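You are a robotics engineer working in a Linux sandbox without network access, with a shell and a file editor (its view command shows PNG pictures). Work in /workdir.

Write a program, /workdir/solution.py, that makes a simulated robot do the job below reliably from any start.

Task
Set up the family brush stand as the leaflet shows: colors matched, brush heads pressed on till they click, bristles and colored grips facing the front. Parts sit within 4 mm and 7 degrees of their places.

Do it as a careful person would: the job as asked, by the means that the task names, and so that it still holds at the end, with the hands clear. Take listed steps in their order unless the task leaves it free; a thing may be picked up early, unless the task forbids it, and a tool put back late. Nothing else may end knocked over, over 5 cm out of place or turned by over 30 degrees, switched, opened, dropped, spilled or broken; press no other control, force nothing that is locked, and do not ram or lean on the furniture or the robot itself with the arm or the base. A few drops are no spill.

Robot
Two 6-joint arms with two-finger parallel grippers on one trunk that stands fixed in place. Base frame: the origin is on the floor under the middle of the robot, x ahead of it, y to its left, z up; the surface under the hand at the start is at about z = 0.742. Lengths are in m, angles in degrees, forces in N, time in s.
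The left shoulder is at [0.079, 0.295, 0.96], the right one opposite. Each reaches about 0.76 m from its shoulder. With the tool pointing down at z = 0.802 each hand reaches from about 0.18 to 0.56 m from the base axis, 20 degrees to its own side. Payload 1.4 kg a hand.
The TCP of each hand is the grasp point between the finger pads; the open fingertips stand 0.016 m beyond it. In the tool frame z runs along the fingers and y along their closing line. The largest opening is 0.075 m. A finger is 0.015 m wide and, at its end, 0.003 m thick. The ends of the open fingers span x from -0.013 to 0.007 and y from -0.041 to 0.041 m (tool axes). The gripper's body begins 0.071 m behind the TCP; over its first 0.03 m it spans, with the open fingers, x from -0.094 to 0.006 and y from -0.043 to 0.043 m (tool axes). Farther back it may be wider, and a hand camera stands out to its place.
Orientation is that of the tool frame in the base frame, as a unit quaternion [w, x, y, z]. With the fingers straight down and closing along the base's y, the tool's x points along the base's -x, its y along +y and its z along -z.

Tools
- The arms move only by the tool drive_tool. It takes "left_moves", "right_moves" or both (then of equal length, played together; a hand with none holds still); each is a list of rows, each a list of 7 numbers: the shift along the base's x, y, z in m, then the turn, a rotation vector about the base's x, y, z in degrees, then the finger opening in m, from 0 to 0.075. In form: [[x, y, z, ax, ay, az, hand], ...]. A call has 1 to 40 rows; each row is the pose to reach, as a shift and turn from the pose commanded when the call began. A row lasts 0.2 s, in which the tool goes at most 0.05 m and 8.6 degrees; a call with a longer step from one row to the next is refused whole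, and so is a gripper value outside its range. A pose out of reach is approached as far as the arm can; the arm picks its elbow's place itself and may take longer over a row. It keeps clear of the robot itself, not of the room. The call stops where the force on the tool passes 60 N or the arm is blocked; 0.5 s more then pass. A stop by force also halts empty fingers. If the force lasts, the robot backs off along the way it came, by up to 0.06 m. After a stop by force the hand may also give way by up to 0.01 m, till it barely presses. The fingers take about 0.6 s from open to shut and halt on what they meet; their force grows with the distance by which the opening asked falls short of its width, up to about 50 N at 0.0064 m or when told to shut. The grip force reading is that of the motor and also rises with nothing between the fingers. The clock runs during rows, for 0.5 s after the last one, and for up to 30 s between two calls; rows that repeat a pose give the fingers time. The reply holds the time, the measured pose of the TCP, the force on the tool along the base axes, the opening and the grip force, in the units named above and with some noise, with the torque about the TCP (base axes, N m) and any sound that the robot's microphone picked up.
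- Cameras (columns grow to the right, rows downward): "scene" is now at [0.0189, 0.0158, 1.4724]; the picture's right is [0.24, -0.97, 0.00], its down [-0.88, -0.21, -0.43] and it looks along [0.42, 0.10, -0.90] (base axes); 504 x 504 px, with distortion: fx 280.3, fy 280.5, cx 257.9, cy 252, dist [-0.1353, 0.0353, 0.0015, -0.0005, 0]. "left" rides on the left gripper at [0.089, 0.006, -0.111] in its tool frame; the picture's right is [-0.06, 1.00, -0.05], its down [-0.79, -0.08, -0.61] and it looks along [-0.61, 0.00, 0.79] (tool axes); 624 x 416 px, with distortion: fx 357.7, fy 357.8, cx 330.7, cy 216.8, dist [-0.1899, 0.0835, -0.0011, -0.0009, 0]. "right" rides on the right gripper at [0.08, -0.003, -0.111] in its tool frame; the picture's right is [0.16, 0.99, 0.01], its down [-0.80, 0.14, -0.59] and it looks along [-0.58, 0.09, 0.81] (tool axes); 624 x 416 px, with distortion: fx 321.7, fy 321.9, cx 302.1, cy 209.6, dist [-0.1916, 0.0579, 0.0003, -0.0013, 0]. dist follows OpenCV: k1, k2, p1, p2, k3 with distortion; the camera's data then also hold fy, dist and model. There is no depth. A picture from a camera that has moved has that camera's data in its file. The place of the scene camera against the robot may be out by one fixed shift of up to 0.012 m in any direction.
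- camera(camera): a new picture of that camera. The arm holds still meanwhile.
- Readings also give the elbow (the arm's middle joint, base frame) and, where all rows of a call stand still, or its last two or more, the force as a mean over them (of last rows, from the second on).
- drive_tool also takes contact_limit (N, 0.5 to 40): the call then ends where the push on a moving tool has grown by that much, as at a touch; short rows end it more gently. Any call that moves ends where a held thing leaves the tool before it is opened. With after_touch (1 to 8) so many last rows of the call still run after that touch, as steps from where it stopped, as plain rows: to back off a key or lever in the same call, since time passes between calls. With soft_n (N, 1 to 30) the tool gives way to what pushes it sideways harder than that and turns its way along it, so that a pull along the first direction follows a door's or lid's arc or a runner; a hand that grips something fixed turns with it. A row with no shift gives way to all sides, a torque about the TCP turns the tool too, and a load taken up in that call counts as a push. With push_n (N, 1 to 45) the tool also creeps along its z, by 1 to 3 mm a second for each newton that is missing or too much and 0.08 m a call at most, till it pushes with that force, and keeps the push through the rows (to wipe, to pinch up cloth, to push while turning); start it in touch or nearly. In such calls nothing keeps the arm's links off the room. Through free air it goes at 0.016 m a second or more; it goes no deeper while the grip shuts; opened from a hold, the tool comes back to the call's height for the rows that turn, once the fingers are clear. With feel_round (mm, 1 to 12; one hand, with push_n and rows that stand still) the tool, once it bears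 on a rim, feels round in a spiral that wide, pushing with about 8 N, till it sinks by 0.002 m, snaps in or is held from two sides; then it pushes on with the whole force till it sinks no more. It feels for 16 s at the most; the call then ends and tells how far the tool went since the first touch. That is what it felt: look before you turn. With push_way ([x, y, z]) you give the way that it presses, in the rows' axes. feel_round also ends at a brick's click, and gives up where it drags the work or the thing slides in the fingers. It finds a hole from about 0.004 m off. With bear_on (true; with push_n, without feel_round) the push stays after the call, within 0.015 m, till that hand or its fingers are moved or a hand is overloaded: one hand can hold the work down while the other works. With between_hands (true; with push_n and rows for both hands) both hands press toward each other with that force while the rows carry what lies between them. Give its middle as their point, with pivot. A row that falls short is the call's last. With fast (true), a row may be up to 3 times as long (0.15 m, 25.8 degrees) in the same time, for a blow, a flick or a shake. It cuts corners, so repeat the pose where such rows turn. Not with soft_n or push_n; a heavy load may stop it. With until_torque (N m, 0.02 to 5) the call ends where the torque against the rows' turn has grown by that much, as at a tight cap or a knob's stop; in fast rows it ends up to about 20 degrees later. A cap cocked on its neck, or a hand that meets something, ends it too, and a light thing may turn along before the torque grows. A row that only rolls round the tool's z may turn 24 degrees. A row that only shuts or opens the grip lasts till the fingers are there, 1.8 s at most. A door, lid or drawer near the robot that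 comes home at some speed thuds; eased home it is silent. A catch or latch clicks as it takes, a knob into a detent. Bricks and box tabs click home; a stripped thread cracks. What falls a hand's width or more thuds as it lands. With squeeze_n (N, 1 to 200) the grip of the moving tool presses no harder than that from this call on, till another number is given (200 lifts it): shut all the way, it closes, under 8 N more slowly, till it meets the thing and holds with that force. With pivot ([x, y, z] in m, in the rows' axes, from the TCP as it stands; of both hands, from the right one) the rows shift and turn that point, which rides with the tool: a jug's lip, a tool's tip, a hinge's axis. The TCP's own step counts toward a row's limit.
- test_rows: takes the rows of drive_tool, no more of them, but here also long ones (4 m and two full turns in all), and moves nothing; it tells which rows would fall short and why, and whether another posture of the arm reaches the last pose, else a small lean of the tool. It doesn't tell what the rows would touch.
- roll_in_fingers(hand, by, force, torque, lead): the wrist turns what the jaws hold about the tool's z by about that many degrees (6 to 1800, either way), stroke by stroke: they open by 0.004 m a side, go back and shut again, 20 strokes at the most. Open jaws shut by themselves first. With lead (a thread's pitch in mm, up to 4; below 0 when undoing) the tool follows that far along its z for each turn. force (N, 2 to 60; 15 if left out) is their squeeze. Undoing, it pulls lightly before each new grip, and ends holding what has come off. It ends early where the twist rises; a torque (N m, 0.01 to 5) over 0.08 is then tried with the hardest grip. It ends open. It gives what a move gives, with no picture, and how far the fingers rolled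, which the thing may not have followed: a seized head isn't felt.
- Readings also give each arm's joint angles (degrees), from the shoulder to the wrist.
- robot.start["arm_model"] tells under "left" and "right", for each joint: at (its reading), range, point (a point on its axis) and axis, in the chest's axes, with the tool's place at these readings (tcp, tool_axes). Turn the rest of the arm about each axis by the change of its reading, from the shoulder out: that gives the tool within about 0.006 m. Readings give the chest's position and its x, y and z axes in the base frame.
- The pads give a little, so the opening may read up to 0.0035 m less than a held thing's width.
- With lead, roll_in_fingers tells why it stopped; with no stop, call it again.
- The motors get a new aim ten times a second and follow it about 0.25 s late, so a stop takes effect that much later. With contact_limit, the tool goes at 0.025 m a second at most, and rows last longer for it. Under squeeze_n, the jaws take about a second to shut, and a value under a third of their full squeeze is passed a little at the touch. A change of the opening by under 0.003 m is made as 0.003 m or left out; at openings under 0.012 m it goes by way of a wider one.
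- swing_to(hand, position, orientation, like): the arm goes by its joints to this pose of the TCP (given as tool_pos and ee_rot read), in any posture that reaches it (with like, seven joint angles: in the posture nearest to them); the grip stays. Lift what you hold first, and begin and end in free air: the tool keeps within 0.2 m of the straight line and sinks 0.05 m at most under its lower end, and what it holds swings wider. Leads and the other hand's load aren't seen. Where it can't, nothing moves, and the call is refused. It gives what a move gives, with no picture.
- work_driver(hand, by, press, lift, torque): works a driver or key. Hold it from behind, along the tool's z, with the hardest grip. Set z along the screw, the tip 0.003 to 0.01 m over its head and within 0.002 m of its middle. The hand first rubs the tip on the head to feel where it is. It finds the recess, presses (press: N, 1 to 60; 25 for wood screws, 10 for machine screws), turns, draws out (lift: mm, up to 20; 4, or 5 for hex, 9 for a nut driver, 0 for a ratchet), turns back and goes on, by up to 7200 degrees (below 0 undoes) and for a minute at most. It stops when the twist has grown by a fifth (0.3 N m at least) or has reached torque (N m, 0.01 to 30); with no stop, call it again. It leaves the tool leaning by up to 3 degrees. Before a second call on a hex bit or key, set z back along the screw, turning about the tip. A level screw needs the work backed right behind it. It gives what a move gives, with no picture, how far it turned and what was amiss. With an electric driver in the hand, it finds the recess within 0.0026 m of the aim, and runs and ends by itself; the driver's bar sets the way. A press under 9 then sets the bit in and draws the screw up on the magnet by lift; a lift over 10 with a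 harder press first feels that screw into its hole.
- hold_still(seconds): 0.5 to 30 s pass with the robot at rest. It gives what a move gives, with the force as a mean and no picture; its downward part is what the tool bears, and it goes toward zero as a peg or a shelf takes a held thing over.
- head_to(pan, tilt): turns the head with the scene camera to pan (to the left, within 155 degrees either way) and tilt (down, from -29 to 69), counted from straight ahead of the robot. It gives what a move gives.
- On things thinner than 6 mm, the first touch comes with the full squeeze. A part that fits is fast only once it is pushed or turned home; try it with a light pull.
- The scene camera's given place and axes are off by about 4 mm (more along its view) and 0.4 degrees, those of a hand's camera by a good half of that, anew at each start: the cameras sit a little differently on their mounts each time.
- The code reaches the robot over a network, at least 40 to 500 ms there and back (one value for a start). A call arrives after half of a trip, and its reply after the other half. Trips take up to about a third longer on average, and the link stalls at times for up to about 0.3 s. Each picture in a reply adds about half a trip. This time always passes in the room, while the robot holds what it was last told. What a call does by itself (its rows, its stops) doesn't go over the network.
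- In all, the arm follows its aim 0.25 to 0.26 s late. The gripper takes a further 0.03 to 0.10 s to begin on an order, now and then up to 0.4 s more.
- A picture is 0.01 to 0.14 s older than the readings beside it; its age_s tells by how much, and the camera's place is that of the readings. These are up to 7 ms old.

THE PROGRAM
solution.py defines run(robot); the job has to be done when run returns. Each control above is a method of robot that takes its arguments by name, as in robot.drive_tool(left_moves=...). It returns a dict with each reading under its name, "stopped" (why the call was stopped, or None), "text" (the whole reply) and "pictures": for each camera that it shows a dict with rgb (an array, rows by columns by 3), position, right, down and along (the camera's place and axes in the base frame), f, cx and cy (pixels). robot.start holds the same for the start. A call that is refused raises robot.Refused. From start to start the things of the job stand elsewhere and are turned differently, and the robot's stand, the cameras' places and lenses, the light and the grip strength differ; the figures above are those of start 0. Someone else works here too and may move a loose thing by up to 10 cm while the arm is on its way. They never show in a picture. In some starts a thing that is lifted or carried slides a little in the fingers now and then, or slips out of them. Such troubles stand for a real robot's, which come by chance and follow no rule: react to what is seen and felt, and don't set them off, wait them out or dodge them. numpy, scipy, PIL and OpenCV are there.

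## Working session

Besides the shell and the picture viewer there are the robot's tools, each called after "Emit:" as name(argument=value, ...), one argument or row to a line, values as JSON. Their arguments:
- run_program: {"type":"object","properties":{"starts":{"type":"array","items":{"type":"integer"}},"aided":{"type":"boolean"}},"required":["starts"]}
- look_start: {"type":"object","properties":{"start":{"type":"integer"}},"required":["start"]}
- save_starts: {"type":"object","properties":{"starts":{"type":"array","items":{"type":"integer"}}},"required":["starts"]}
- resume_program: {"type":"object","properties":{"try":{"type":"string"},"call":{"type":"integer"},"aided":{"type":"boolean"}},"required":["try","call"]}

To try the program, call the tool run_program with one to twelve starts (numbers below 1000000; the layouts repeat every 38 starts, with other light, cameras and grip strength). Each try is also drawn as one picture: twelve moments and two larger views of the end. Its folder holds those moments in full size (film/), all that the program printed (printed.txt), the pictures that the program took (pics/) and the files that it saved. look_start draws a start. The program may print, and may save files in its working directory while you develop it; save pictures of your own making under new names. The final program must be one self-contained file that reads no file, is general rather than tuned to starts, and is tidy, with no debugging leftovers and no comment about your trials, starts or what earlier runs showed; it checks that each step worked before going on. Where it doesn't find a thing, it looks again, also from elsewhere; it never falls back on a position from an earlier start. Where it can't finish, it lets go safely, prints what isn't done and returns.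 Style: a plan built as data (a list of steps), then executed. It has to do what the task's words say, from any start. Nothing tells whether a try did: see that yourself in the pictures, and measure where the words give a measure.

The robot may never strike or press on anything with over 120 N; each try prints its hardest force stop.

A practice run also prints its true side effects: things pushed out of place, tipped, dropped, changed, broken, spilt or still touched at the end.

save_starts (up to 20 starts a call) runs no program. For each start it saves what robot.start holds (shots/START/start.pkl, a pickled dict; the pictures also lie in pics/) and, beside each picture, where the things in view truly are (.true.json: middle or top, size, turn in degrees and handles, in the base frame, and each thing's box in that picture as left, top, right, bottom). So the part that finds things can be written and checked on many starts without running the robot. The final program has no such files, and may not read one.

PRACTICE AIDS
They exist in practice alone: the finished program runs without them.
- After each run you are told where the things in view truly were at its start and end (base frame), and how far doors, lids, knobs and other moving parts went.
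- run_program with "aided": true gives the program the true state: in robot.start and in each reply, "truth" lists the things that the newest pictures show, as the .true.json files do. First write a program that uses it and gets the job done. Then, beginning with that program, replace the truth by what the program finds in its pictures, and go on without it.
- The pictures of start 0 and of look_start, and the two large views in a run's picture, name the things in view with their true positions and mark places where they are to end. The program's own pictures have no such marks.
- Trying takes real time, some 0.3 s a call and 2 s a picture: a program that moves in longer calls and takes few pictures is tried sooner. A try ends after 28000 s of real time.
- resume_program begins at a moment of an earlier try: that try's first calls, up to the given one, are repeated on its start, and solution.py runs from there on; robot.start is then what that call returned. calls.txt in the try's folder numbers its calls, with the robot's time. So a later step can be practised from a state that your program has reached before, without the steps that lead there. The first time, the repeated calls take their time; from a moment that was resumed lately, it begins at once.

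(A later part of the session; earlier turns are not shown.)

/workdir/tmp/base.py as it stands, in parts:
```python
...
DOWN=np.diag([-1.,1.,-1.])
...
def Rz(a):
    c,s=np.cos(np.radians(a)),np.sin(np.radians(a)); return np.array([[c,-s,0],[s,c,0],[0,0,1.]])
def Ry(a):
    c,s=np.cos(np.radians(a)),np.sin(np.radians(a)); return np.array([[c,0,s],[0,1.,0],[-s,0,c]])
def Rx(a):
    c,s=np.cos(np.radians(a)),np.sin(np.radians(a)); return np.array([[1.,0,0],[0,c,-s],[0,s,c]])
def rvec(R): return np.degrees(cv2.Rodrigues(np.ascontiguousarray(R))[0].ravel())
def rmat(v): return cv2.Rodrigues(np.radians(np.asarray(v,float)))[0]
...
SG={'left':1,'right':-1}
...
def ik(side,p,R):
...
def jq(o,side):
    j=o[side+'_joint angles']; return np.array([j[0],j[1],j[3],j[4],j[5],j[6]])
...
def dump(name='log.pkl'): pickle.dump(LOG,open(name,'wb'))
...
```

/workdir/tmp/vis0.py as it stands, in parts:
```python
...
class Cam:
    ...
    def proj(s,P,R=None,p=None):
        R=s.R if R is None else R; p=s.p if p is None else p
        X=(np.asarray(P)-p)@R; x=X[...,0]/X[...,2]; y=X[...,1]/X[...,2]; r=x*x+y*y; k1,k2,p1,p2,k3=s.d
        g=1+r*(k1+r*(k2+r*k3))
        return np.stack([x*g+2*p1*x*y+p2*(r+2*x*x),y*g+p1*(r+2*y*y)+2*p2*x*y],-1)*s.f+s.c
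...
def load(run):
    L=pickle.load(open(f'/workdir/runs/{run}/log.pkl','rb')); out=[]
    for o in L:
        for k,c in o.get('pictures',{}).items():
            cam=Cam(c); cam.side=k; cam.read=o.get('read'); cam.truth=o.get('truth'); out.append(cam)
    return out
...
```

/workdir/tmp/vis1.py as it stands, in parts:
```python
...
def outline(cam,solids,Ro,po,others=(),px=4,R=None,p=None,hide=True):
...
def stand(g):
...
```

```bash
cd /workdir/tmp; cat > t7.py <<'E'
from vis1 import *
import sys
D=pickle.load(open('poses.pkl','rb'))
g=dict(y=0,sy=0,cy=0,x0=-112,x1=-60,x2=-8,ro=18.1,ri=14.6,H=24,top=42,sx=40,sa=12.45,sb=25.5,sh=10.6,cx=104,co=32,ci=28.6,ch=2,rc=6.5,fil=5,fb=6.4,La=145,Lb=45)
S=stand(g)
def chain(side,q):
    s=SG[side]; A=Rz(-s*q[0]); b=np.array([0.06,0.3*s,0.96]); p1=b+A@[0.02,0,0]
    p2=p1+A@Ry(q[1])@[0,0,0.264]; p3=p2+A@Ry(q[1]+q[2]-90)@[0.245,0,0.06]
    B=A@Ry(q[1]+q[2]+q[3]-180); p4=p3+B@[0,0,-0.074]; R=B@Rx(s*(q[4]-90))@Rz(s*q[5])@DOWN
    pts=[b,p1,p2,p3,p4,p4]; ax=[np.array([0,0,-s]),A[:,1],A[:,1],A[:,1],s*B[:,0],-s*R[:,2]]
    ms=[(1,1.4,(p1+p2)/2),(2,1.0,(p2+p3)/2),(3,0.45,(p3+p4)/2),(4,0.4,p4+R[:,2]*0.01),(5,0.75,p4+R@[0.005,0,0.075])]
    tau=np.array([sum(np.cross(c-pts[j],[0,0,-9.81*m])@ax[j] for k,m,c in ms if k>=j) for j in range(6)])
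    return np.array(pts),np.array(ax,float),tau
def tw(pt,ax,x):  # motion of x (mm) and turn (deg) per degree about an axis
    return np.r_[np.cross(ax,x-pt)*1000*np.pi/180,ax]
if __name__=='__main__':
  import vis0
  k=0
  for run in ('006_start0','006_start5','006_start9','006_start11'):
    for c in [c for c in load(run) if c.side!='scene']:
        d=D[k]; k+=1; c.R,c.p=d['R'],d['p']
        P,u,n,K,J=outline(c,S,d['Ro'],d['po']); W=P@d['Ro'].T+d['po']
        i=cKDTree(d['m']).query(u)[0]<0.8
        Jm=np.array([((c.proj(W,rmat(x[3:])@c.R,c.p+x[:3]/1000)-u)*n).sum(1)[i]/0.01 for x in np.eye(6)*0.01]).T
        d['info']=Jm.T@Jm/0.9**2
        d['y']=np.r_[(d['p']-d['p0'])*1000,rvec(d['R']@d['R0'].T)]
        d['qq']=ik(d['side'],d['tp'],d['tR'])
        if d['qq'] is None: d['qq']=jq(d['read'],d['side'])
        cm=d['read']['cmd']; qc=ik(d['side'],cm[1],cm[2]); d['dir']=np.sign(qc-d['qq'])
  pickle.dump(D,open('poses2.pkl','wb'))
E
python3 t7.py; cat > t8.py <<'E'
from t7 import *
D=[d for d in pickle.load(open('poses2.pkl','rb')) if d['q'][0]>0.7]
def cols(d):
    pts,ax,tau=chain(d['side'],d['qq']); x=d['p0']; C={}
    J=np.array([tw(p,a,x) for p,a in zip(pts,ax)]).T
    C['off']=(J,[2]*6)
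    C['sag']=((J*tau)[:,1:],[1]*5)
    C['gsign']=((J*np.tanh(tau/0.05))[:,1:],[1]*5)
    C['dir']=(J*d['dir'],[1]*6)
    C['baserot']=(np.array([tw(pts[0],a,x) for a in np.eye(3)[:2]]).T,[2]*2)
    C['basepos']=(np.eye(6)[:,:3],[5]*3)
    C['cam']=(np.c_[np.r_[d['tR'],np.zeros((3,3))],np.r_[np.zeros((3,3)),d['tR']]],[2.5]*3+[0.3]*3)
    C['camrot']=(np.r_[np.zeros((3,3)),d['tR']],[2]*3)
    C['gain']=(J*(d['qq']-[30,20,90,50,90,0])/60,[1]*6)
    C['sin']=(np.c_[J*np.sin(np.radians(d['qq'])),J*np.cos(np.radians(d['qq']))],[1]*12)
    r=np.cross(ax[1],[0,0,1.])
    C['lean']=(np.c_[tw(pts[0],r,x),tw(pts[0],ax[1],x)],[1]*2)
    C['len']=(np.array([np.r_[v/np.linalg.norm(v),0,0,0] for v in (pts[2]-pts[1],pts[3]-pts[2],pts[4]-pts[3])]).T,[3]*3)
    C['stand']=(np.c_[np.eye(6)[:,:3],tw(d['po'],np.array([0,0,1.]),x)],[.3,.3,.3,.3])
    return C
def fit(L,names,verbose=False):
    A=0;b=0;rows=[]
    for d in L:
        C=cols(d); H=np.hstack([C[n][0] for n in names]); sg=np.concatenate([C[n][1] for n in names])
        W=d['info']; A=A+H.T@W@H; b=b+H.T@W@d['y']; rows.append(H)
    A=A+np.diag(1/sg**2); x=np.linalg.solve(A,b)
    r=np.array([d['y']-H@x for d,H in zip(L,rows)]); chi=np.array([e@d['info']@e for d,e in zip(L,r)])
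    if verbose:
        k=0; sd=np.sqrt(np.diag(np.linalg.inv(A)))
        for n in names: m=len(C[n][1]); print('    ',n,x[k:k+m].round(2),'+-',sd[k:k+m].round(2)); k+=m
    return np.median(chi),r
if __name__=='__main__':
  G=[[d for d in D if d['run']==r and d['side']==s] for r in ('006_start0','006_start5','006_start9','006_start11') for s in SG]
  base=['stand','cam']
  for names in (['off'],['off','sag'],['off','baserot','basepos'],['off','sag','baserot','basepos'],['off','sag','baserot','basepos','dir'],['off','sag','baserot','basepos','gsign'],['off','sag','baserot','basepos','gain'],['off','sag','baserot','basepos','sin'],['off','sag','baserot','basepos','len'],['off','sag','baserot','basepos','camrot']):
    print(names,[round(fit(L,base+names)[0],1) for L in G])
  for L in G:
    print(L[0]['run'],L[0]['side'],len(L)); c,r=fit(L,base+['off','sag','baserot','basepos'],True); print('   rms',r.std(0).round(2))
E
python3 t8.py
```

```text
['off'] [np.float64(289.3), np.float64(225.4), np.float64(187.4), np.float64(371.3), np.float64(132.0), np.float64(164.6), np.float64(257.0), np.float64(453.4)]
['off', 'sag'] [np.float64(296.5), np.float64(231.6), np.float64(170.0), np.float64(463.1), np.float64(124.3), np.float64(190.6), np.float64(169.8), np.float64(364.1)]
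['off', 'baserot', 'basepos'] [np.float64(291.0), np.float64(141.8), np.float64(178.0), np.float64(383.1), np.float64(130.1), np.float64(152.2), np.float64(211.7), np.float64(338.9)]
['off', 'sag', 'baserot', 'basepos'] [np.float64(194.4), np.float64(119.2), np.float64(152.0), np.float64(345.8), np.float64(114.3), np.float64(150.8), np.float64(177.3), np.float64(283.5)]
['off', 'sag', 'baserot', 'basepos', 'dir'] [np.float64(56.5), np.float64(35.1), np.float64(39.6), np.float64(30.9), np.float64(40.1), np.float64(72.1), np.float64(79.5), np.float64(55.0)]
['off', 'sag', 'baserot', 'basepos', 'gsign'] [np.float64(195.6), np.float64(99.3), np.float64(146.5), np.float64(183.5), np.float64(115.7), np.float64(163.7), np.float64(162.8), np.float64(283.3)]
['off', 'sag', 'baserot', 'basepos', 'gain'] [np.float64(195.3), np.float64(113.5), np.float64(153.5), np.float64(317.1), np.float64(111.1), np.float64(146.4), np.float64(129.3), np.float64(244.1)]
['off', 'sag', 'baserot', 'basepos', 'sin'] [np.float64(148.3), np.float64(97.3), np.float64(126.8), np.float64(245.0), np.float64(79.2), np.float64(98.1), np.float64(147.1), np.float64(253.3)]
['off', 'sag', 'baserot', 'basepos', 'len'] [np.float64(193.3), np.float64(119.9), np.float64(156.1), np.float64(345.3), np.float64(111.6), np.float64(157.9), np.float64(195.2), np.float64(303.5)]
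['off', 'sag', 'baserot', 'basepos', 'camrot'] [np.float64(193.0), np.float64(116.4), np.float64(153.3), np.float64(346.6), np.float64(114.2), np.float64(153.6), np.float64(175.3), np.float64(283.6)]
006_start0 left 25
     stand [ 0.07 -0.   -0.06 -0.2 ] +- [0.3  0.3  0.3  0.27]
     cam [-0.96  2.91 -6.48  0.12  0.33 -0.84] +- [0.13 0.67 0.54 0.02 0.02 0.28]
     off [-0.01 -0.45  0.06  3.8  -0.33  0.2 ] +- [0.27 0.14 0.12 0.04 0.02 0.29]
     sag [ 0.06  0.22 -0.98 -0.8  -2.69] +- [0.01 0.02 0.06 0.19 0.92]
     baserot [ 0.09 -1.47] +- [0.05 0.09]
     basepos [ 18.87  -1.3  -16.54] +- [1.   1.99 0.61]
   rms [1.48 1.68 2.04 0.27 0.32 0.18]
006_start0 right 26
     stand [0.01 0.   0.01 0.03] +- [0.3  0.3  0.3  0.25]
     cam [-0.48 -0.3   1.58 -0.44 -0.05 -0.34] +- [0.18 0.64 0.45 0.02 0.03 0.29]
     off [-0.56  2.23 -1.64  2.23 -0.5   0.88] +- [0.26 0.14 0.1  0.03 0.01 0.29]
     sag [-0.06  0.21 -0.13  0.68  3.63] +- [0.   0.01 0.04 0.13 0.88]
     baserot [-0.38 -1.41] +- [0.07 0.08]
     basepos [2.49 0.6  2.39] +- [1.83 1.9  0.66]
   rms [1.83 0.96 1.2  0.13 0.27 0.17]
006_start5 left 29
     stand [ 0.04 -0.01 -0.02 -0.08] +- [0.3  0.3  0.3  0.27]
     cam [-0.51  2.71  0.17  0.05 -0.1  -0.27] +- [0.12 0.61 0.38 0.01 0.02 0.29]
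     off [-0.14 -0.74  1.87  2.47 -0.02 -0.77] +- [0.27 0.12 0.08 0.04 0.01 0.29]
     sag [ 0.07 -0.26  0.82  1.3   0.23] +- [0.   0.02 0.04 0.14 0.88]
     baserot [ 0.16 -0.83] +- [0.07 0.1 ]
     basepos [11.55 -3.46 -5.09] +- [1.09 1.69 0.53]
   rms [1.16 1.38 1.23 0.18 0.25 0.21]
006_start5 right 20
     stand [-0.03  0.    0.01 -0.24] +- [0.3  0.3  0.3  0.26]
     cam [ 3.6  -0.26  2.08 -0.04  0.03 -0.33] +- [0.15 0.64 0.4  0.02 0.03 0.29]
     off [-0.   -0.81  3.83 -3.22 -0.02 -2.02] +- [0.26 0.15 0.11 0.04 0.01 0.29]
     sag [ 0.07 -0.51  1.15  1.16 -0.17] +- [0.   0.02 0.05 0.13 0.94]
     baserot [-0.06 -0.92] +- [0.07 0.08]
     basepos [-9.5   0.65  4.13] +- [1.77 1.63 0.67]
   rms [1.33 1.16 1.67 0.24 0.18 0.21]
006_start9 left 30
     stand [ 0.03 -0.   -0.01 -0.15] +- [0.3  0.3  0.3  0.27]
     cam [-1.96 -2.2  -1.3  -0.03 -0.04 -0.45] +- [0.12 0.65 0.31 0.01 0.02 0.28]
     off [ 0.71 -0.59  0.78  1.65  1.58 -1.82] +- [0.27 0.12 0.06 0.02 0.01 0.28]
     sag [ 0.05  0.01  0.36  0.73 -0.35] +- [0.   0.01 0.03 0.11 0.93]
     baserot [-0.2  -0.57] +- [0.06 0.08]
     basepos [ 9.16 -0.21 -3.82] +- [1.2  1.96 0.45]
   rms [1.5  1.47 1.68 0.19 0.23 0.23]
006_start9 right 26
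     stand [-0.03 -0.    0.01 -0.16] +- [0.3  0.3  0.3  0.26]
     cam [ 4.17  0.33 -0.35  0.23 -0.44 -0.56] +- [0.14 0.64 0.35 0.01 0.02 0.28]
     off [-0.36 -0.52  1.32 -2.65 -0.95  0.07] +- [0.26 0.11 0.1  0.03 0.01 0.29]
     sag [ 0.04 -0.1   0.35  0.27 -1.88] +- [0.   0.02 0.04 0.12 0.85]
     baserot [-0.03 -0.22] +- [0.06 0.06]
     basepos [-8.21 -1.22  2.51] +- [1.61 1.91 0.5 ]
   rms [1.64 3.3  2.08 0.39 0.3  0.34]
006_start11 left 30
     stand [-0.02  0.01 -0.01  0.  ] +- [0.3  0.3  0.3  0.27]
     cam [-7.61  4.34 -2.5  -0.08  0.25  0.75] +- [0.1  0.61 0.36 0.01 0.02 0.29]
     off [ 0.48  0.02  1.82 -2.62 -0.21  1.84] +- [0.27 0.11 0.1  0.03 0.01 0.29]
     sag [ 0.06 -0.24  0.35 -0.45  1.17] +- [0.   0.02 0.04 0.13 0.95]
     baserot [-0.42 -0.71] +- [0.04 0.07]
     basepos [-5.94  3.   -3.28] +- [1.1  1.71 0.49]
   rms [1.96 1.7  1.58 0.27 0.43 0.19]
006_start11 right 26
     stand [ 0.03 -0.01  0.02  0.23] +- [0.3  0.3  0.3  0.26]
     cam [ 0.05  0.09 -0.18  0.17 -0.13 -0.1 ] +- [0.13 0.64 0.44 0.02 0.02 0.29]
     off [-0.97  2.24  0.65  2.15 -1.95  0.37] +- [0.26 0.18 0.1  0.03 0.01 0.29]
     sag [-0.01  0.04  0.51  2.13  5.89] +- [0.   0.01 0.04 0.15 0.89]
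     baserot [ 0.02 -1.84] +- [0.09 0.09]
     basepos [ 8.63 -1.81  5.46] +- [1.78 1.65 0.62]
   rms [1.45 1.41 1.   0.18 0.22 0.15]
```

```bash
cd /workdir; ls; ls tmp runs; cat tmp/base.py
```

```text
pics
runs
shots
solution.py
start0
tmp
runs:
002_start1
004_start0
005_start0
006_start0
006_start11
006_start5
006_start9

tmp:
a.png
b.png
base.py
c.png
crop.py
kin0.py
mont.py
mont0.png
mont1.png
mont2.png
poses.pkl
poses2.pkl
stand.pkl
t1.py
t2.py
t3.py
t4.py
t5.py
t6.py
t7.py
t8.py
truth.py
vis0.py
vis1.py
import numpy as np, cv2, pickle, time
from scipy.spatial.transform import Rotation as Rot
np.set_printoptions(precision=4, suppress=True, linewidth=200)
DOWN=np.diag([-1.,1.,-1.])
def q2R(q): return Rot.from_quat([q[1],q[2],q[3],q[0]]).as_matrix()
def R2q(R):
    q=Rot.from_matrix(R).as_quat(); return [float(q[3]),float(q[0]),float(q[1]),float(q[2])]
def Rz(a):
    c,s=np.cos(np.radians(a)),np.sin(np.radians(a)); return np.array([[c,-s,0],[s,c,0],[0,0,1.]])
def Ry(a):
    c,s=np.cos(np.radians(a)),np.sin(np.radians(a)); return np.array([[c,0,s],[0,1.,0],[-s,0,c]])
def Rx(a):
    c,s=np.cos(np.radians(a)),np.sin(np.radians(a)); return np.array([[1.,0,0],[0,c,-s],[0,s,c]])
def rvec(R): return np.degrees(cv2.Rodrigues(np.ascontiguousarray(R))[0].ravel())
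def rmat(v): return cv2.Rodrigues(np.radians(np.asarray(v,float)))[0]
def ori(yaw=0,pitch=0,roll=0): return Rz(yaw)@Ry(-pitch)@Rz(roll)@DOWN
SG={'left':1,'right':-1}
LO=np.array([-148,-88,2,-88,2,-118.]); HI=np.array([173,118,175,88,178,118.])
def fk(side,q):
    s=SG[side]; A=Rz(-s*q[0]); p=np.array([0.06,0.3*s,0.96])+A@[0.02,0,0]
    p=p+A@Ry(q[1])@[0,0,0.264]+A@Ry(q[1]+q[2]-90)@[0.245,0,0.06]
    B=A@Ry(q[1]+q[2]+q[3]-180); p=p+B@[0,0,-0.074]
    R=B@Rx(s*(q[4]-90))@Rz(s*q[5])@DOWN
    return p+R@[0.044,0,0.1663],R
def ik(side,p,R):
    s=SG[side]; w=np.asarray(p)-R@[0.044,0,0.1663]-[0.06,0.3*s,0.96]
    az=np.degrees(np.arctan2(w[1],w[0])); M=Rz(-az)@R@DOWN
    a=np.degrees(np.arcsin(np.clip(-M[1,2],-1,1))); phi=np.degrees(np.arctan2(M[0,2],M[2,2])); b=np.degrees(np.arctan2(M[1,0],M[1,1]))
    r=np.hypot(w[0],w[1])+0.074*np.sin(np.radians(phi))-0.02; h=w[2]+0.074*np.cos(np.radians(phi))
    l1,l2=0.264,np.hypot(0.245,0.06); d=np.hypot(r,h)
    c=(d*d-l1*l1-l2*l2)/(2*l1*l2)
    if abs(c)>1: return None
    e=np.arccos(c); q1=np.degrees(np.arctan2(r,h)-np.arctan2(l2*np.sin(e),l1+l2*np.cos(e)))
    q3=np.degrees(e+np.arctan2(0.06,0.245))
    return np.array([-s*az,q1,q3,phi+180-q1-q3,90+s*a,s*b])
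def margin(side,p,R):
    q=ik(side,p,R)
    if q is None: return -99
    return min((q-LO).min(),(HI-q).min(),q[2]-25)
def jq(o,side):
    j=o[side+'_joint angles']; return np.array([j[0],j[1],j[3],j[4],j[5],j[6]])
LOG=[]
class Arm:
    def __init__(s,robot,side):
        s.r=robot; s.side=side; s.last=robot.start
        s.p=np.array(robot.start[side+'_tool_pos']); s.R=q2R(robot.start[side+'_ee_rot']); s.g=min(0.075,robot.start[side+'_finger_gap'])
    def pos(s): return np.array(s.last[s.side+'_tool_pos'])
    def rot(s): return q2R(s.last[s.side+'_ee_rot'])
    def play(s,poses,g=None,quiet=False,**kw):
        g=s.g if g is None else g
        while poses:
            part,poses=poses[:40],poses[40:]
            rows=[[float(v) for v in (*(p-s.p),*rvec(R@s.R.T),g)] for p,R in part]
            out=s.r.drive_tool(**{s.side+'_moves':rows},**kw)
            s.p,s.R=part[-1]; s.g=g; s.last=out
            out['cmd']=(s.side,s.p,s.R,g,kw); LOG.append(out)
        if not quiet:
            q=ik(s.side,s.p,s.R)
            extra=[l for l in out['text'].split('\n') if not l.startswith(('left_','right_','chest','head pan','time_s','left joints','right joints'))]
            print(len(LOG),s.side,'cmd',s.p,'err',((s.pos()-s.p)*1000).round(1),'rerr',rvec(s.rot()@s.R.T).round(1),'qerr',None if q is None else (ik(s.side,s.pos(),s.rot())-q).round(2),'F',out[s.side+'_force'],'gap',out[s.side+'_finger_gap'],out[s.side+'_finger_force'],'stop',out['stopped'],extra or '')
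        return out
    def go(s,p=None,R=None,g=None,step=0.03,astep=7,hold=0,**kw):
        p=s.p if p is None else np.array(p,float); R=s.R if R is None else R
        d=p-s.p; rv=rvec(R@s.R.T)
        n=int(max(1,np.ceil(np.linalg.norm(d)/step),np.ceil(np.linalg.norm(rv)/astep)))
        poses=[(s.p+d*k/n,rmat(rv*k/n)@s.R) for k in range(1,n+1)]
        m=min(margin(s.side,*x) for x in poses)
        if m<1: print('UNREACHABLE',p,m); return None
        return s.play(poses+[poses[-1]]*hold,g,**kw)
    def jgo(s,p,R,g=None,hold=0,**kw):
        if margin(s.side,p,R)<1: print('UNREACHABLE',p,margin(s.side,p,R)); return None
        a=ik(s.side,s.p,s.R); b=ik(s.side,p,R); n=1
        while True:
            poses=[fk(s.side,a+(b-a)*k/n) for k in range(n+1)]
            if all(np.linalg.norm(x[0]-y[0])<0.035 and np.linalg.norm(rvec(x[1]@y[1].T))<8 for x,y in zip(poses,poses[1:])): break
            n+=1
        return s.play(poses[1:]+[poses[-1]]*hold,g,**kw)
    def settle(s,p,R,n=3,**kw):
        for _ in range(n):
            s.go(s.p+p-s.pos(),R@s.rot().T@s.R,**kw)
    def shot(s,cam=None):
        out=s.r.camera(camera=cam or s.side); out['read']={k:v for k,v in s.last.items() if k not in('pictures','truth')}; LOG.append(out); return out
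def lookpose(target,dist,yaw,pitch,roll=0,lift=0.25):
    """tool pose whose camera has the target at dist, above the middle of the picture"""
    R=ori(yaw,pitch,roll); ax=R@(np.array([-0.6,0,0.8])+lift*np.array([0.8,0,0.6])); ax/=np.linalg.norm(ax)
    return np.array(target)-dist*ax-R@[0.083,0,-0.11],R
def dump(name='log.pkl'): pickle.dump(LOG,open(name,'wb'))
def things(o):
    T={}
    for t in o['truth']: T.setdefault(t['name'],[]).append(t)
    return T
```

```bash
cd /workdir; cat tmp/vis0.py; cat tmp/vis1.py; cat tmp/truth.py
```

```text
import sys; sys.path.insert(0,'/workdir/tmp')
from base import *
class Cam:
    def __init__(s,c):
        s.rgb=c['rgb']; R=np.array([c['right'],c['down'],c['along']]).T; u,_,vt=np.linalg.svd(R); s.R0=u@vt; s.p0=np.array(c['position'],float)
        s.R=s.R0.copy(); s.p=s.p0.copy(); s.f=np.array([c['f'],c['fy']]); s.c=np.array([c['cx'],c['cy']]); s.d=np.array(c['dist'])
        s.img=cv2.GaussianBlur(s.rgb.astype(np.float32),(0,0),0.6)
    def proj(s,P,R=None,p=None):
        R=s.R if R is None else R; p=s.p if p is None else p
        X=(np.asarray(P)-p)@R; x=X[...,0]/X[...,2]; y=X[...,1]/X[...,2]; r=x*x+y*y; k1,k2,p1,p2,k3=s.d
        g=1+r*(k1+r*(k2+r*k3))
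        return np.stack([x*g+2*p1*x*y+p2*(r+2*x*x),y*g+p1*(r+2*y*y)+2*p2*x*y],-1)*s.f+s.c
    def ray(s,uv):
        K=np.array([[s.f[0],0,s.c[0]],[0,s.f[1],s.c[1]],[0,0,1]])
        n=cv2.undistortPointsIter(np.asarray(uv,float).reshape(-1,1,2),K,s.d,None,None,(3,30,1e-9)).reshape(-1,2)
        v=np.c_[n,np.ones(len(n))]@s.R.T; return v/np.linalg.norm(v,axis=1)[:,None]
    def hit(s,uv,z):
        v=s.ray(uv); return s.p+v*((z-s.p[2])/v[:,2])[:,None]
def load(run):
    L=pickle.load(open(f'/workdir/runs/{run}/log.pkl','rb')); out=[]
    for o in L:
        for k,c in o.get('pictures',{}).items():
            cam=Cam(c); cam.side=k; cam.read=o.get('read'); cam.truth=o.get('truth'); out.append(cam)
    return out
def draw(cam,uvs,S=2,col=(255,0,0),im=None):
    if im is None: im=cv2.resize(cam.rgb[...,::-1],None,fx=S,fy=S,interpolation=cv2.INTER_CUBIC)
    for u in np.asarray(uvs).reshape(-1,2):
        if np.isfinite(u).all() and abs(u).max()<5000: cv2.circle(im,(int(round(((u[0]+.5)*S-.5)*8)),int(round(((u[1]+.5)*S-.5)*8))),8,col,-1,cv2.LINE_AA,3)
    return im
from vis0 import *
from scipy.optimize import least_squares
from scipy.spatial import cKDTree
class Solid:
    """A profile (r, z) in mm, swept round a rectangle of half sizes core."""
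    CELL=0.00025
    def __init__(s,profile,core=(0,0),at=(0,0,0),colour=None,creases=(),skip=(),R=None):
        s.prof=np.array(profile,float)/1000; s.core=np.array(core,float)/1000; s.at=np.array(at,float)/1000; s.colour=colour; s.creases=creases; s.skip=skip
        s.R=np.eye(3) if R is None else R
        s.z0,s.z1=s.prof[:,1].min(),s.prof[:,1].max(); s.rmax=s.prof[:,0].max()
        s.grid=np.zeros((int((s.z1-s.z0)/s.CELL)+3,int(s.rmax/s.CELL)+3),np.uint8)
        cv2.fillPoly(s.grid,[np.round((s.prof-[0,s.z0])/s.CELL*16+[0,16]).astype(np.int32)],1,shift=4)
        d=np.roll(s.prof,-1,0)-s.prof; s.nrm=np.c_[d[:,1],-d[:,0]]/np.maximum(np.linalg.norm(d,axis=1),1e-9)[:,None]
    def rim(s,r,step):
        """foot points on the core and outward directions all round"""
        a,b=s.core; F=[]; D=[]
        n=int(np.clip(2*np.pi*r/step,16,200))
        if r>0.0005:
            t=(np.arange(n)+.5)*2*np.pi/n; d=np.c_[np.cos(t),np.sin(t)]; D.append(d); F.append(np.sign(d)*s.core)
        for ax,(h,o) in enumerate(((a,b),(b,a))):
            if h>0:
                n=int(np.clip(2*h/step,2,80)); t=((np.arange(n)+.5)/n*2-1)*h
                for sg in(1,-1):
                    f=np.c_[t,np.full(n,sg*o)]; d=np.tile([0.,sg],(n,1))
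                    F.append(f[:,::-1] if ax else f); D.append(d[:,::-1] if ax else d)
        return np.vstack(F),np.vstack(D)
    def contour(s,eye,step):
        e=(eye-s.at)@s.R; P=[];T=[];N=[];K=[]
        m=len(s.prof)
        for i,(r,z) in enumerate(s.prof):
            if i in s.skip or (r<=0 and not s.core.any()): continue
            F,D=s.rim(r,step); p=np.c_[F+r*D,np.full(len(F),z)]; v=e-p
            n1=np.c_[D*s.nrm[i-1,0],np.full(len(F),s.nrm[i-1,1])]; n2=np.c_[D*s.nrm[i,0],np.full(len(F),s.nrm[i,1])]
            f1=(n1*v).sum(1)>0; f2=(n2*v).sum(1)>0
            convex=s.nrm[i-1,0]*s.nrm[i,1]-s.nrm[i-1,1]*s.nrm[i,0]>0
            sil=(f1!=f2)&convex; keep=sil|(f1&f2&(i in s.creases))
            P.append(p[keep]); T.append(np.c_[-D[:,1],D[:,0],0*D[:,0]][keep]); N.append((n1+n2)[keep]); K.append(sil[keep])
        for i in range(m):
            (r0,z0),(r1,z1)=s.prof[i],s.prof[(i+1)%m]; nr,nz=s.nrm[i]; L=np.hypot(r1-r0,z1-z0)
            if nr<0.2 or L<0.6*step or (i in s.skip and (i+1)%m in s.skip): continue
            for sx,sy in ((1,1),(1,-1),(-1,1),(-1,-1)) if s.core.any() else ((0,0),):
                f=s.core*[sx,sy]; w=e[:2]-f; c=(r0*nr-(e[2]-z0)*nz)/nr/np.linalg.norm(w)
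                if abs(c)>=1: continue
                for sg in(1,-1):
                    t=np.arctan2(w[1],w[0])+sg*np.arccos(c); d=np.array([np.cos(t),np.sin(t)])
                    if d[0]*sx<0 or d[1]*sy<0: continue
                    n=int(np.ceil(L/step)); k=(np.arange(n)+.5)/n
                    P.append(np.c_[f+np.outer(r0+(r1-r0)*k,d),z0+(z1-z0)*k]); T.append(np.tile([*((r1-r0)*d/L),(z1-z0)/L],(n,1))); N.append(np.tile([*(nr*d),nz],(n,1))); K.append(np.ones(n,bool))
        P,T,N=np.vstack(P),np.vstack(T),np.vstack(N); N/=np.linalg.norm(N,axis=1)[:,None]
        return P@s.R.T+s.at,T@s.R.T,N@s.R.T,np.concatenate(K)
    def hides(s,P,eye):
        p=(P-s.at)@s.R; v=(eye-s.at)@s.R-p; v/=np.linalg.norm(v,axis=1)[:,None]; v[np.abs(v)<1e-9]=1e-9
        h=s.core+s.rmax; a=(np.array([-h[0],-h[1],s.z0])-p)/v; b=(np.array([h[0],h[1],s.z1])-p)/v
        t0=np.maximum(np.minimum(a,b).max(1),0); t1=np.minimum(np.maximum(a,b).min(1),np.linalg.norm(eye-P,axis=1))
        out=np.zeros(len(P),bool); i=np.nonzero(t1>t0)[0]
        if len(i):
            x=p[i,None]+v[i,None]*(t0[i,None]+(t1-t0)[i,None]*np.linspace(0.01,0.99,40))[...,None]
            rho=np.linalg.norm(np.maximum(np.abs(x[...,:2])-s.core,0),axis=-1)
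            out[i]=s.grid[np.clip(np.round((x[...,2]-s.z0)/s.CELL).astype(int)+1,0,s.grid.shape[0]-1),np.minimum(np.round(rho/s.CELL).astype(int),s.grid.shape[1]-1)].any(1)
        return out
def outline(cam,solids,Ro,po,others=(),px=4,R=None,p=None,hide=True):
    R=cam.R if R is None else R; p=cam.p if p is None else p
    eye=(p-po)@Ro; out=[]
    for j,so in enumerate(solids):
        step=px*np.linalg.norm(eye-so.at)/cam.f[0]
        P,T,N,K=so.contour(eye,step); ok=np.ones(len(P),bool)
        if hide:
            Q=P+0.0006*N; Q[:,2]=np.maximum(Q[:,2],P[:,2]+0.0005*(N[:,2]<-0.1))
            for o in list(solids)+list(others): ok&=~o.hides(Q,eye)
        out.append((P[ok],T[ok],N[ok],K[ok],np.full(ok.sum(),j)))
    P,T,N,K,J=[np.concatenate(x) for x in zip(*out)]
    W=P@Ro.T+po; X=(W-p)@R
    u=cam.proj(W,R,p); t=cam.proj(W+1e-4*T@Ro.T,R,p)-u; n=np.c_[t[:,1],-t[:,0]]/np.maximum(np.linalg.norm(t,axis=1),1e-9)[:,None]
    n*=np.sign(((cam.proj(W+1e-4*N@Ro.T,R,p)-u)*n).sum(1))[:,None]
    h,w=cam.rgb.shape[:2]
    ok=(X[:,2]>0.55*np.linalg.norm(X,axis=1))
    if hide: ok&=(u[:,0]>3)&(u[:,0]<w-4)&(u[:,1]>3)&(u[:,1]<h-4)
    return P[ok],u[ok],n[ok],K[ok],J[ok]
def profiles(img,u,n,d):
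    t=np.c_[-n[:,1],n[:,0]]; acc=0
    for k in(-1,0,1):
        x=((u+k*t)[:,None]+d[None,:,None]*n[:,None]).astype(np.float32)
        acc=acc+cv2.remap(img,x[...,0],x[...,1],cv2.INTER_LINEAR,borderMode=cv2.BORDER_REPLICATE)
    return acc/3
def edges(cam,u,n,reach,mask=None):
    d=np.arange(-reach-1.5,reach+1.51,0.5); c=profiles(cam.img,u,n,d)
    g=np.linalg.norm(c[:,3:]-c[:,:-3],axis=2)/1.5; dm=(d[3:]+d[:-3])/2
    peak=(g[:,1:-1]>=g[:,:-2])&(g[:,1:-1]>g[:,2:])
    sc=np.where(peak,np.sqrt(g[:,1:-1])*np.exp(-0.5*(dm[1:-1]/(0.8*reach))**2),0); k=sc.argmax(1)+1; i=np.arange(len(u))
    a,b,e=g[i,k-1],g[i,k],g[i,k+1]; off=dm[k]+0.25*(a-e)/np.minimum(a-2*b+e,-1e-6)
    ok=(sc.max(1)>0)&(b>4)
    if mask is not None:
        q=np.round(u+off[:,None]*n).astype(int); ok&=~mask[np.clip(q[:,1],0,mask.shape[0]-1),np.clip(q[:,0],0,mask.shape[1]-1)]
    return np.clip(off,-reach-1,reach+1),ok,b
def gripmask(cams):
    m=np.max([cv2.GaussianBlur(c.rgb,(0,0),1).max(2) for c in cams],0)<125
    m=cv2.morphologyEx(m.astype(np.uint8),cv2.MORPH_OPEN,np.ones((3,3)))
    return cv2.dilate(m,np.ones((7,7)))>0
G0=dict(y=0,sy=0,cy=0,x0=-112,x1=-60,x2=-8,ro=18,ri=15,H=24,top=42,sx=40,sa=12.5,sb=25.5,sh=10,cx=105,co=32,ci=29,ch=2,rc=6,fil=3,fb=2,La=145,Lb=45)
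def stand(g):
    H=g['H']; S=[]
    for k,col in enumerate(('pink','blue','green')):
        h=g['top']-H
        S.append(Solid([(g['ri'],0),(g['ro'],0),(g['ro'],h),(g['ri']+2,h),(g['ri'],h-3)],at=(g[f'x{k}'],g['y'],H),colour=col,creases=(0,1),skip=(3,4,)))
    S.append(Solid([(0,0),(0.4,0),(0.4,g['sh']),(0,g['sh'])],core=(g['sa']-.4,g['sb']-.4),at=(g['sx'],g['sy'],H),skip=(0,3)))
    S.append(Solid([(g['ci'],0),(g['co'],0),(g['co'],g['ch']),(g['ci'],g['ch'])],at=(g['cx'],g['cy'],H)))
    rc=g['rc']; f=g['fil']
    S.append(Solid([(0,0),(rc-g['fb'],0),(rc-.3*g['fb'],.3*g['fb']),(rc,g['fb']),(rc,H-f),(rc-.3*f,H-.3*f),(rc-f,H),(0,H)],core=(g['La']-rc,g['Lb']-rc),skip=(0,7)))
    return S
def hsv(cam): return cv2.cvtColor(np.clip(cam.img,0,255)/255,cv2.COLOR_RGB2HSV)
def colmask(cam,col):
    h,s,v=np.moveaxis(hsv(cam),2,0)
    return {'pink':((h>320)|(h<3))&(s>0.3)&(v>0.3),'blue':(h>200)&(h<250)&(s>0.4),'green':(h>85)&(h<150)&(s>0.42)}[col]
def fitcam(cam,solids,Ro,po,reaches=(6,4,3,2,1.5),mask=None,prior=(0.02,6.)):
    for reach in reaches:
        P,u,n,K,J=outline(cam,solids,Ro,po); off,ok,b=edges(cam,u,n,reach,mask)
        W=(P@Ro.T+po)[ok]; m=(u+off[:,None]*n)[ok]; n=n[ok]; R0,p0=cam.R,cam.p
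        def res(x): return np.r_[((cam.proj(W,rmat(x[3:])@R0,p0+x[:3]/1000)-m)*n).sum(1),(p0+x[:3]/1000-cam.p0)/prior[0]*.5,rvec(rmat(x[3:])@R0@cam.R0.T)/prior[1]*.5]
        r=least_squares(res,np.zeros(6),loss='cauchy',f_scale=max(0.4,reach/4)); x=r.x
        cam.R=rmat(x[3:])@R0; cam.p=p0+x[:3]/1000
    e=r.fun[:-6]; cam.m=m; cam.J=J[ok]; cam.e=e
    return np.mean(np.abs(e)<0.6),np.median(np.abs(e)),len(e)
def coarse(cam,Ro,po,g,mask):
    """turn the camera so that the sockets' colours fall on them"""
    M=[cv2.blur((colmask(cam,c)&~mask).astype(np.float32),(7,7)) for c in('pink','blue','green')]
    t=np.linspace(0,2*np.pi,24,endpoint=False); best=(-1,)
    W=[np.c_[g[f'x{k}']+16.5*np.cos(t),16.5*np.sin(t),0*t+38]/1000@Ro.T+po for k in range(3)]
    R0=cam.R0
    for roll in np.arange(-6,6.1,1.5):
        R=R0@Rz(roll); acc=0
        for k in range(3):
            for u in cam.proj(W[k],R).round().astype(int):
                Mp=np.pad(M[k],200) if isinstance(acc,int) or u is None else Mp
                if -150<u[0]<770 and -150<u[1]<560:
                    acc=acc+cv2.getRectSubPix(M[k],(101,101),(float(u[0]),float(u[1])))
        if isinstance(acc,int): continue
        if acc.max()>best[0]: best=(acc.max(),roll,np.array(np.unravel_index(acc.argmax(),acc.shape))[::-1]-50)
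    R=R0@Rz(best[1]); Wa=np.vstack(W); tgt=cam.proj(Wa,R)+best[2]
    r=least_squares(lambda x:(cam.proj(Wa,R@rmat(x))-tgt).ravel(),np.zeros(3)); cam.R=R@rmat(r.x)
import json,pickle
def truth(i):
    T={}
    for c in ['scene','left','right']:
        for t in json.load(open(f'/workdir/shots/{i}/pics/000_{c}.true.json'))['things']:
            T[(t['name'],tuple(t.get('centre',t.get('top',[0]))))]=t
    return [T[k] for k in sorted(T)]
if __name__=='__main__':
  for i in range(38):
    L=truth(i)
    s=f'{i}: '
    for t in L:
        if 'size' not in t: s+=f' ??{t}'; continue
        n=t['name'].replace('toothbrush ','').replace('brush ','').replace('family ','').replace('rinsing ','').replace('drip ','').replace('gray ','').replace('yellow ','')
        s+=f"{n}({t['centre'][0]:.2f},{t['centre'][1]:.2f},{t['yaw']:.0f}"+(f",tilt{t['tilt']}" if t['tilt'] else '')+') '
    print(s)
```

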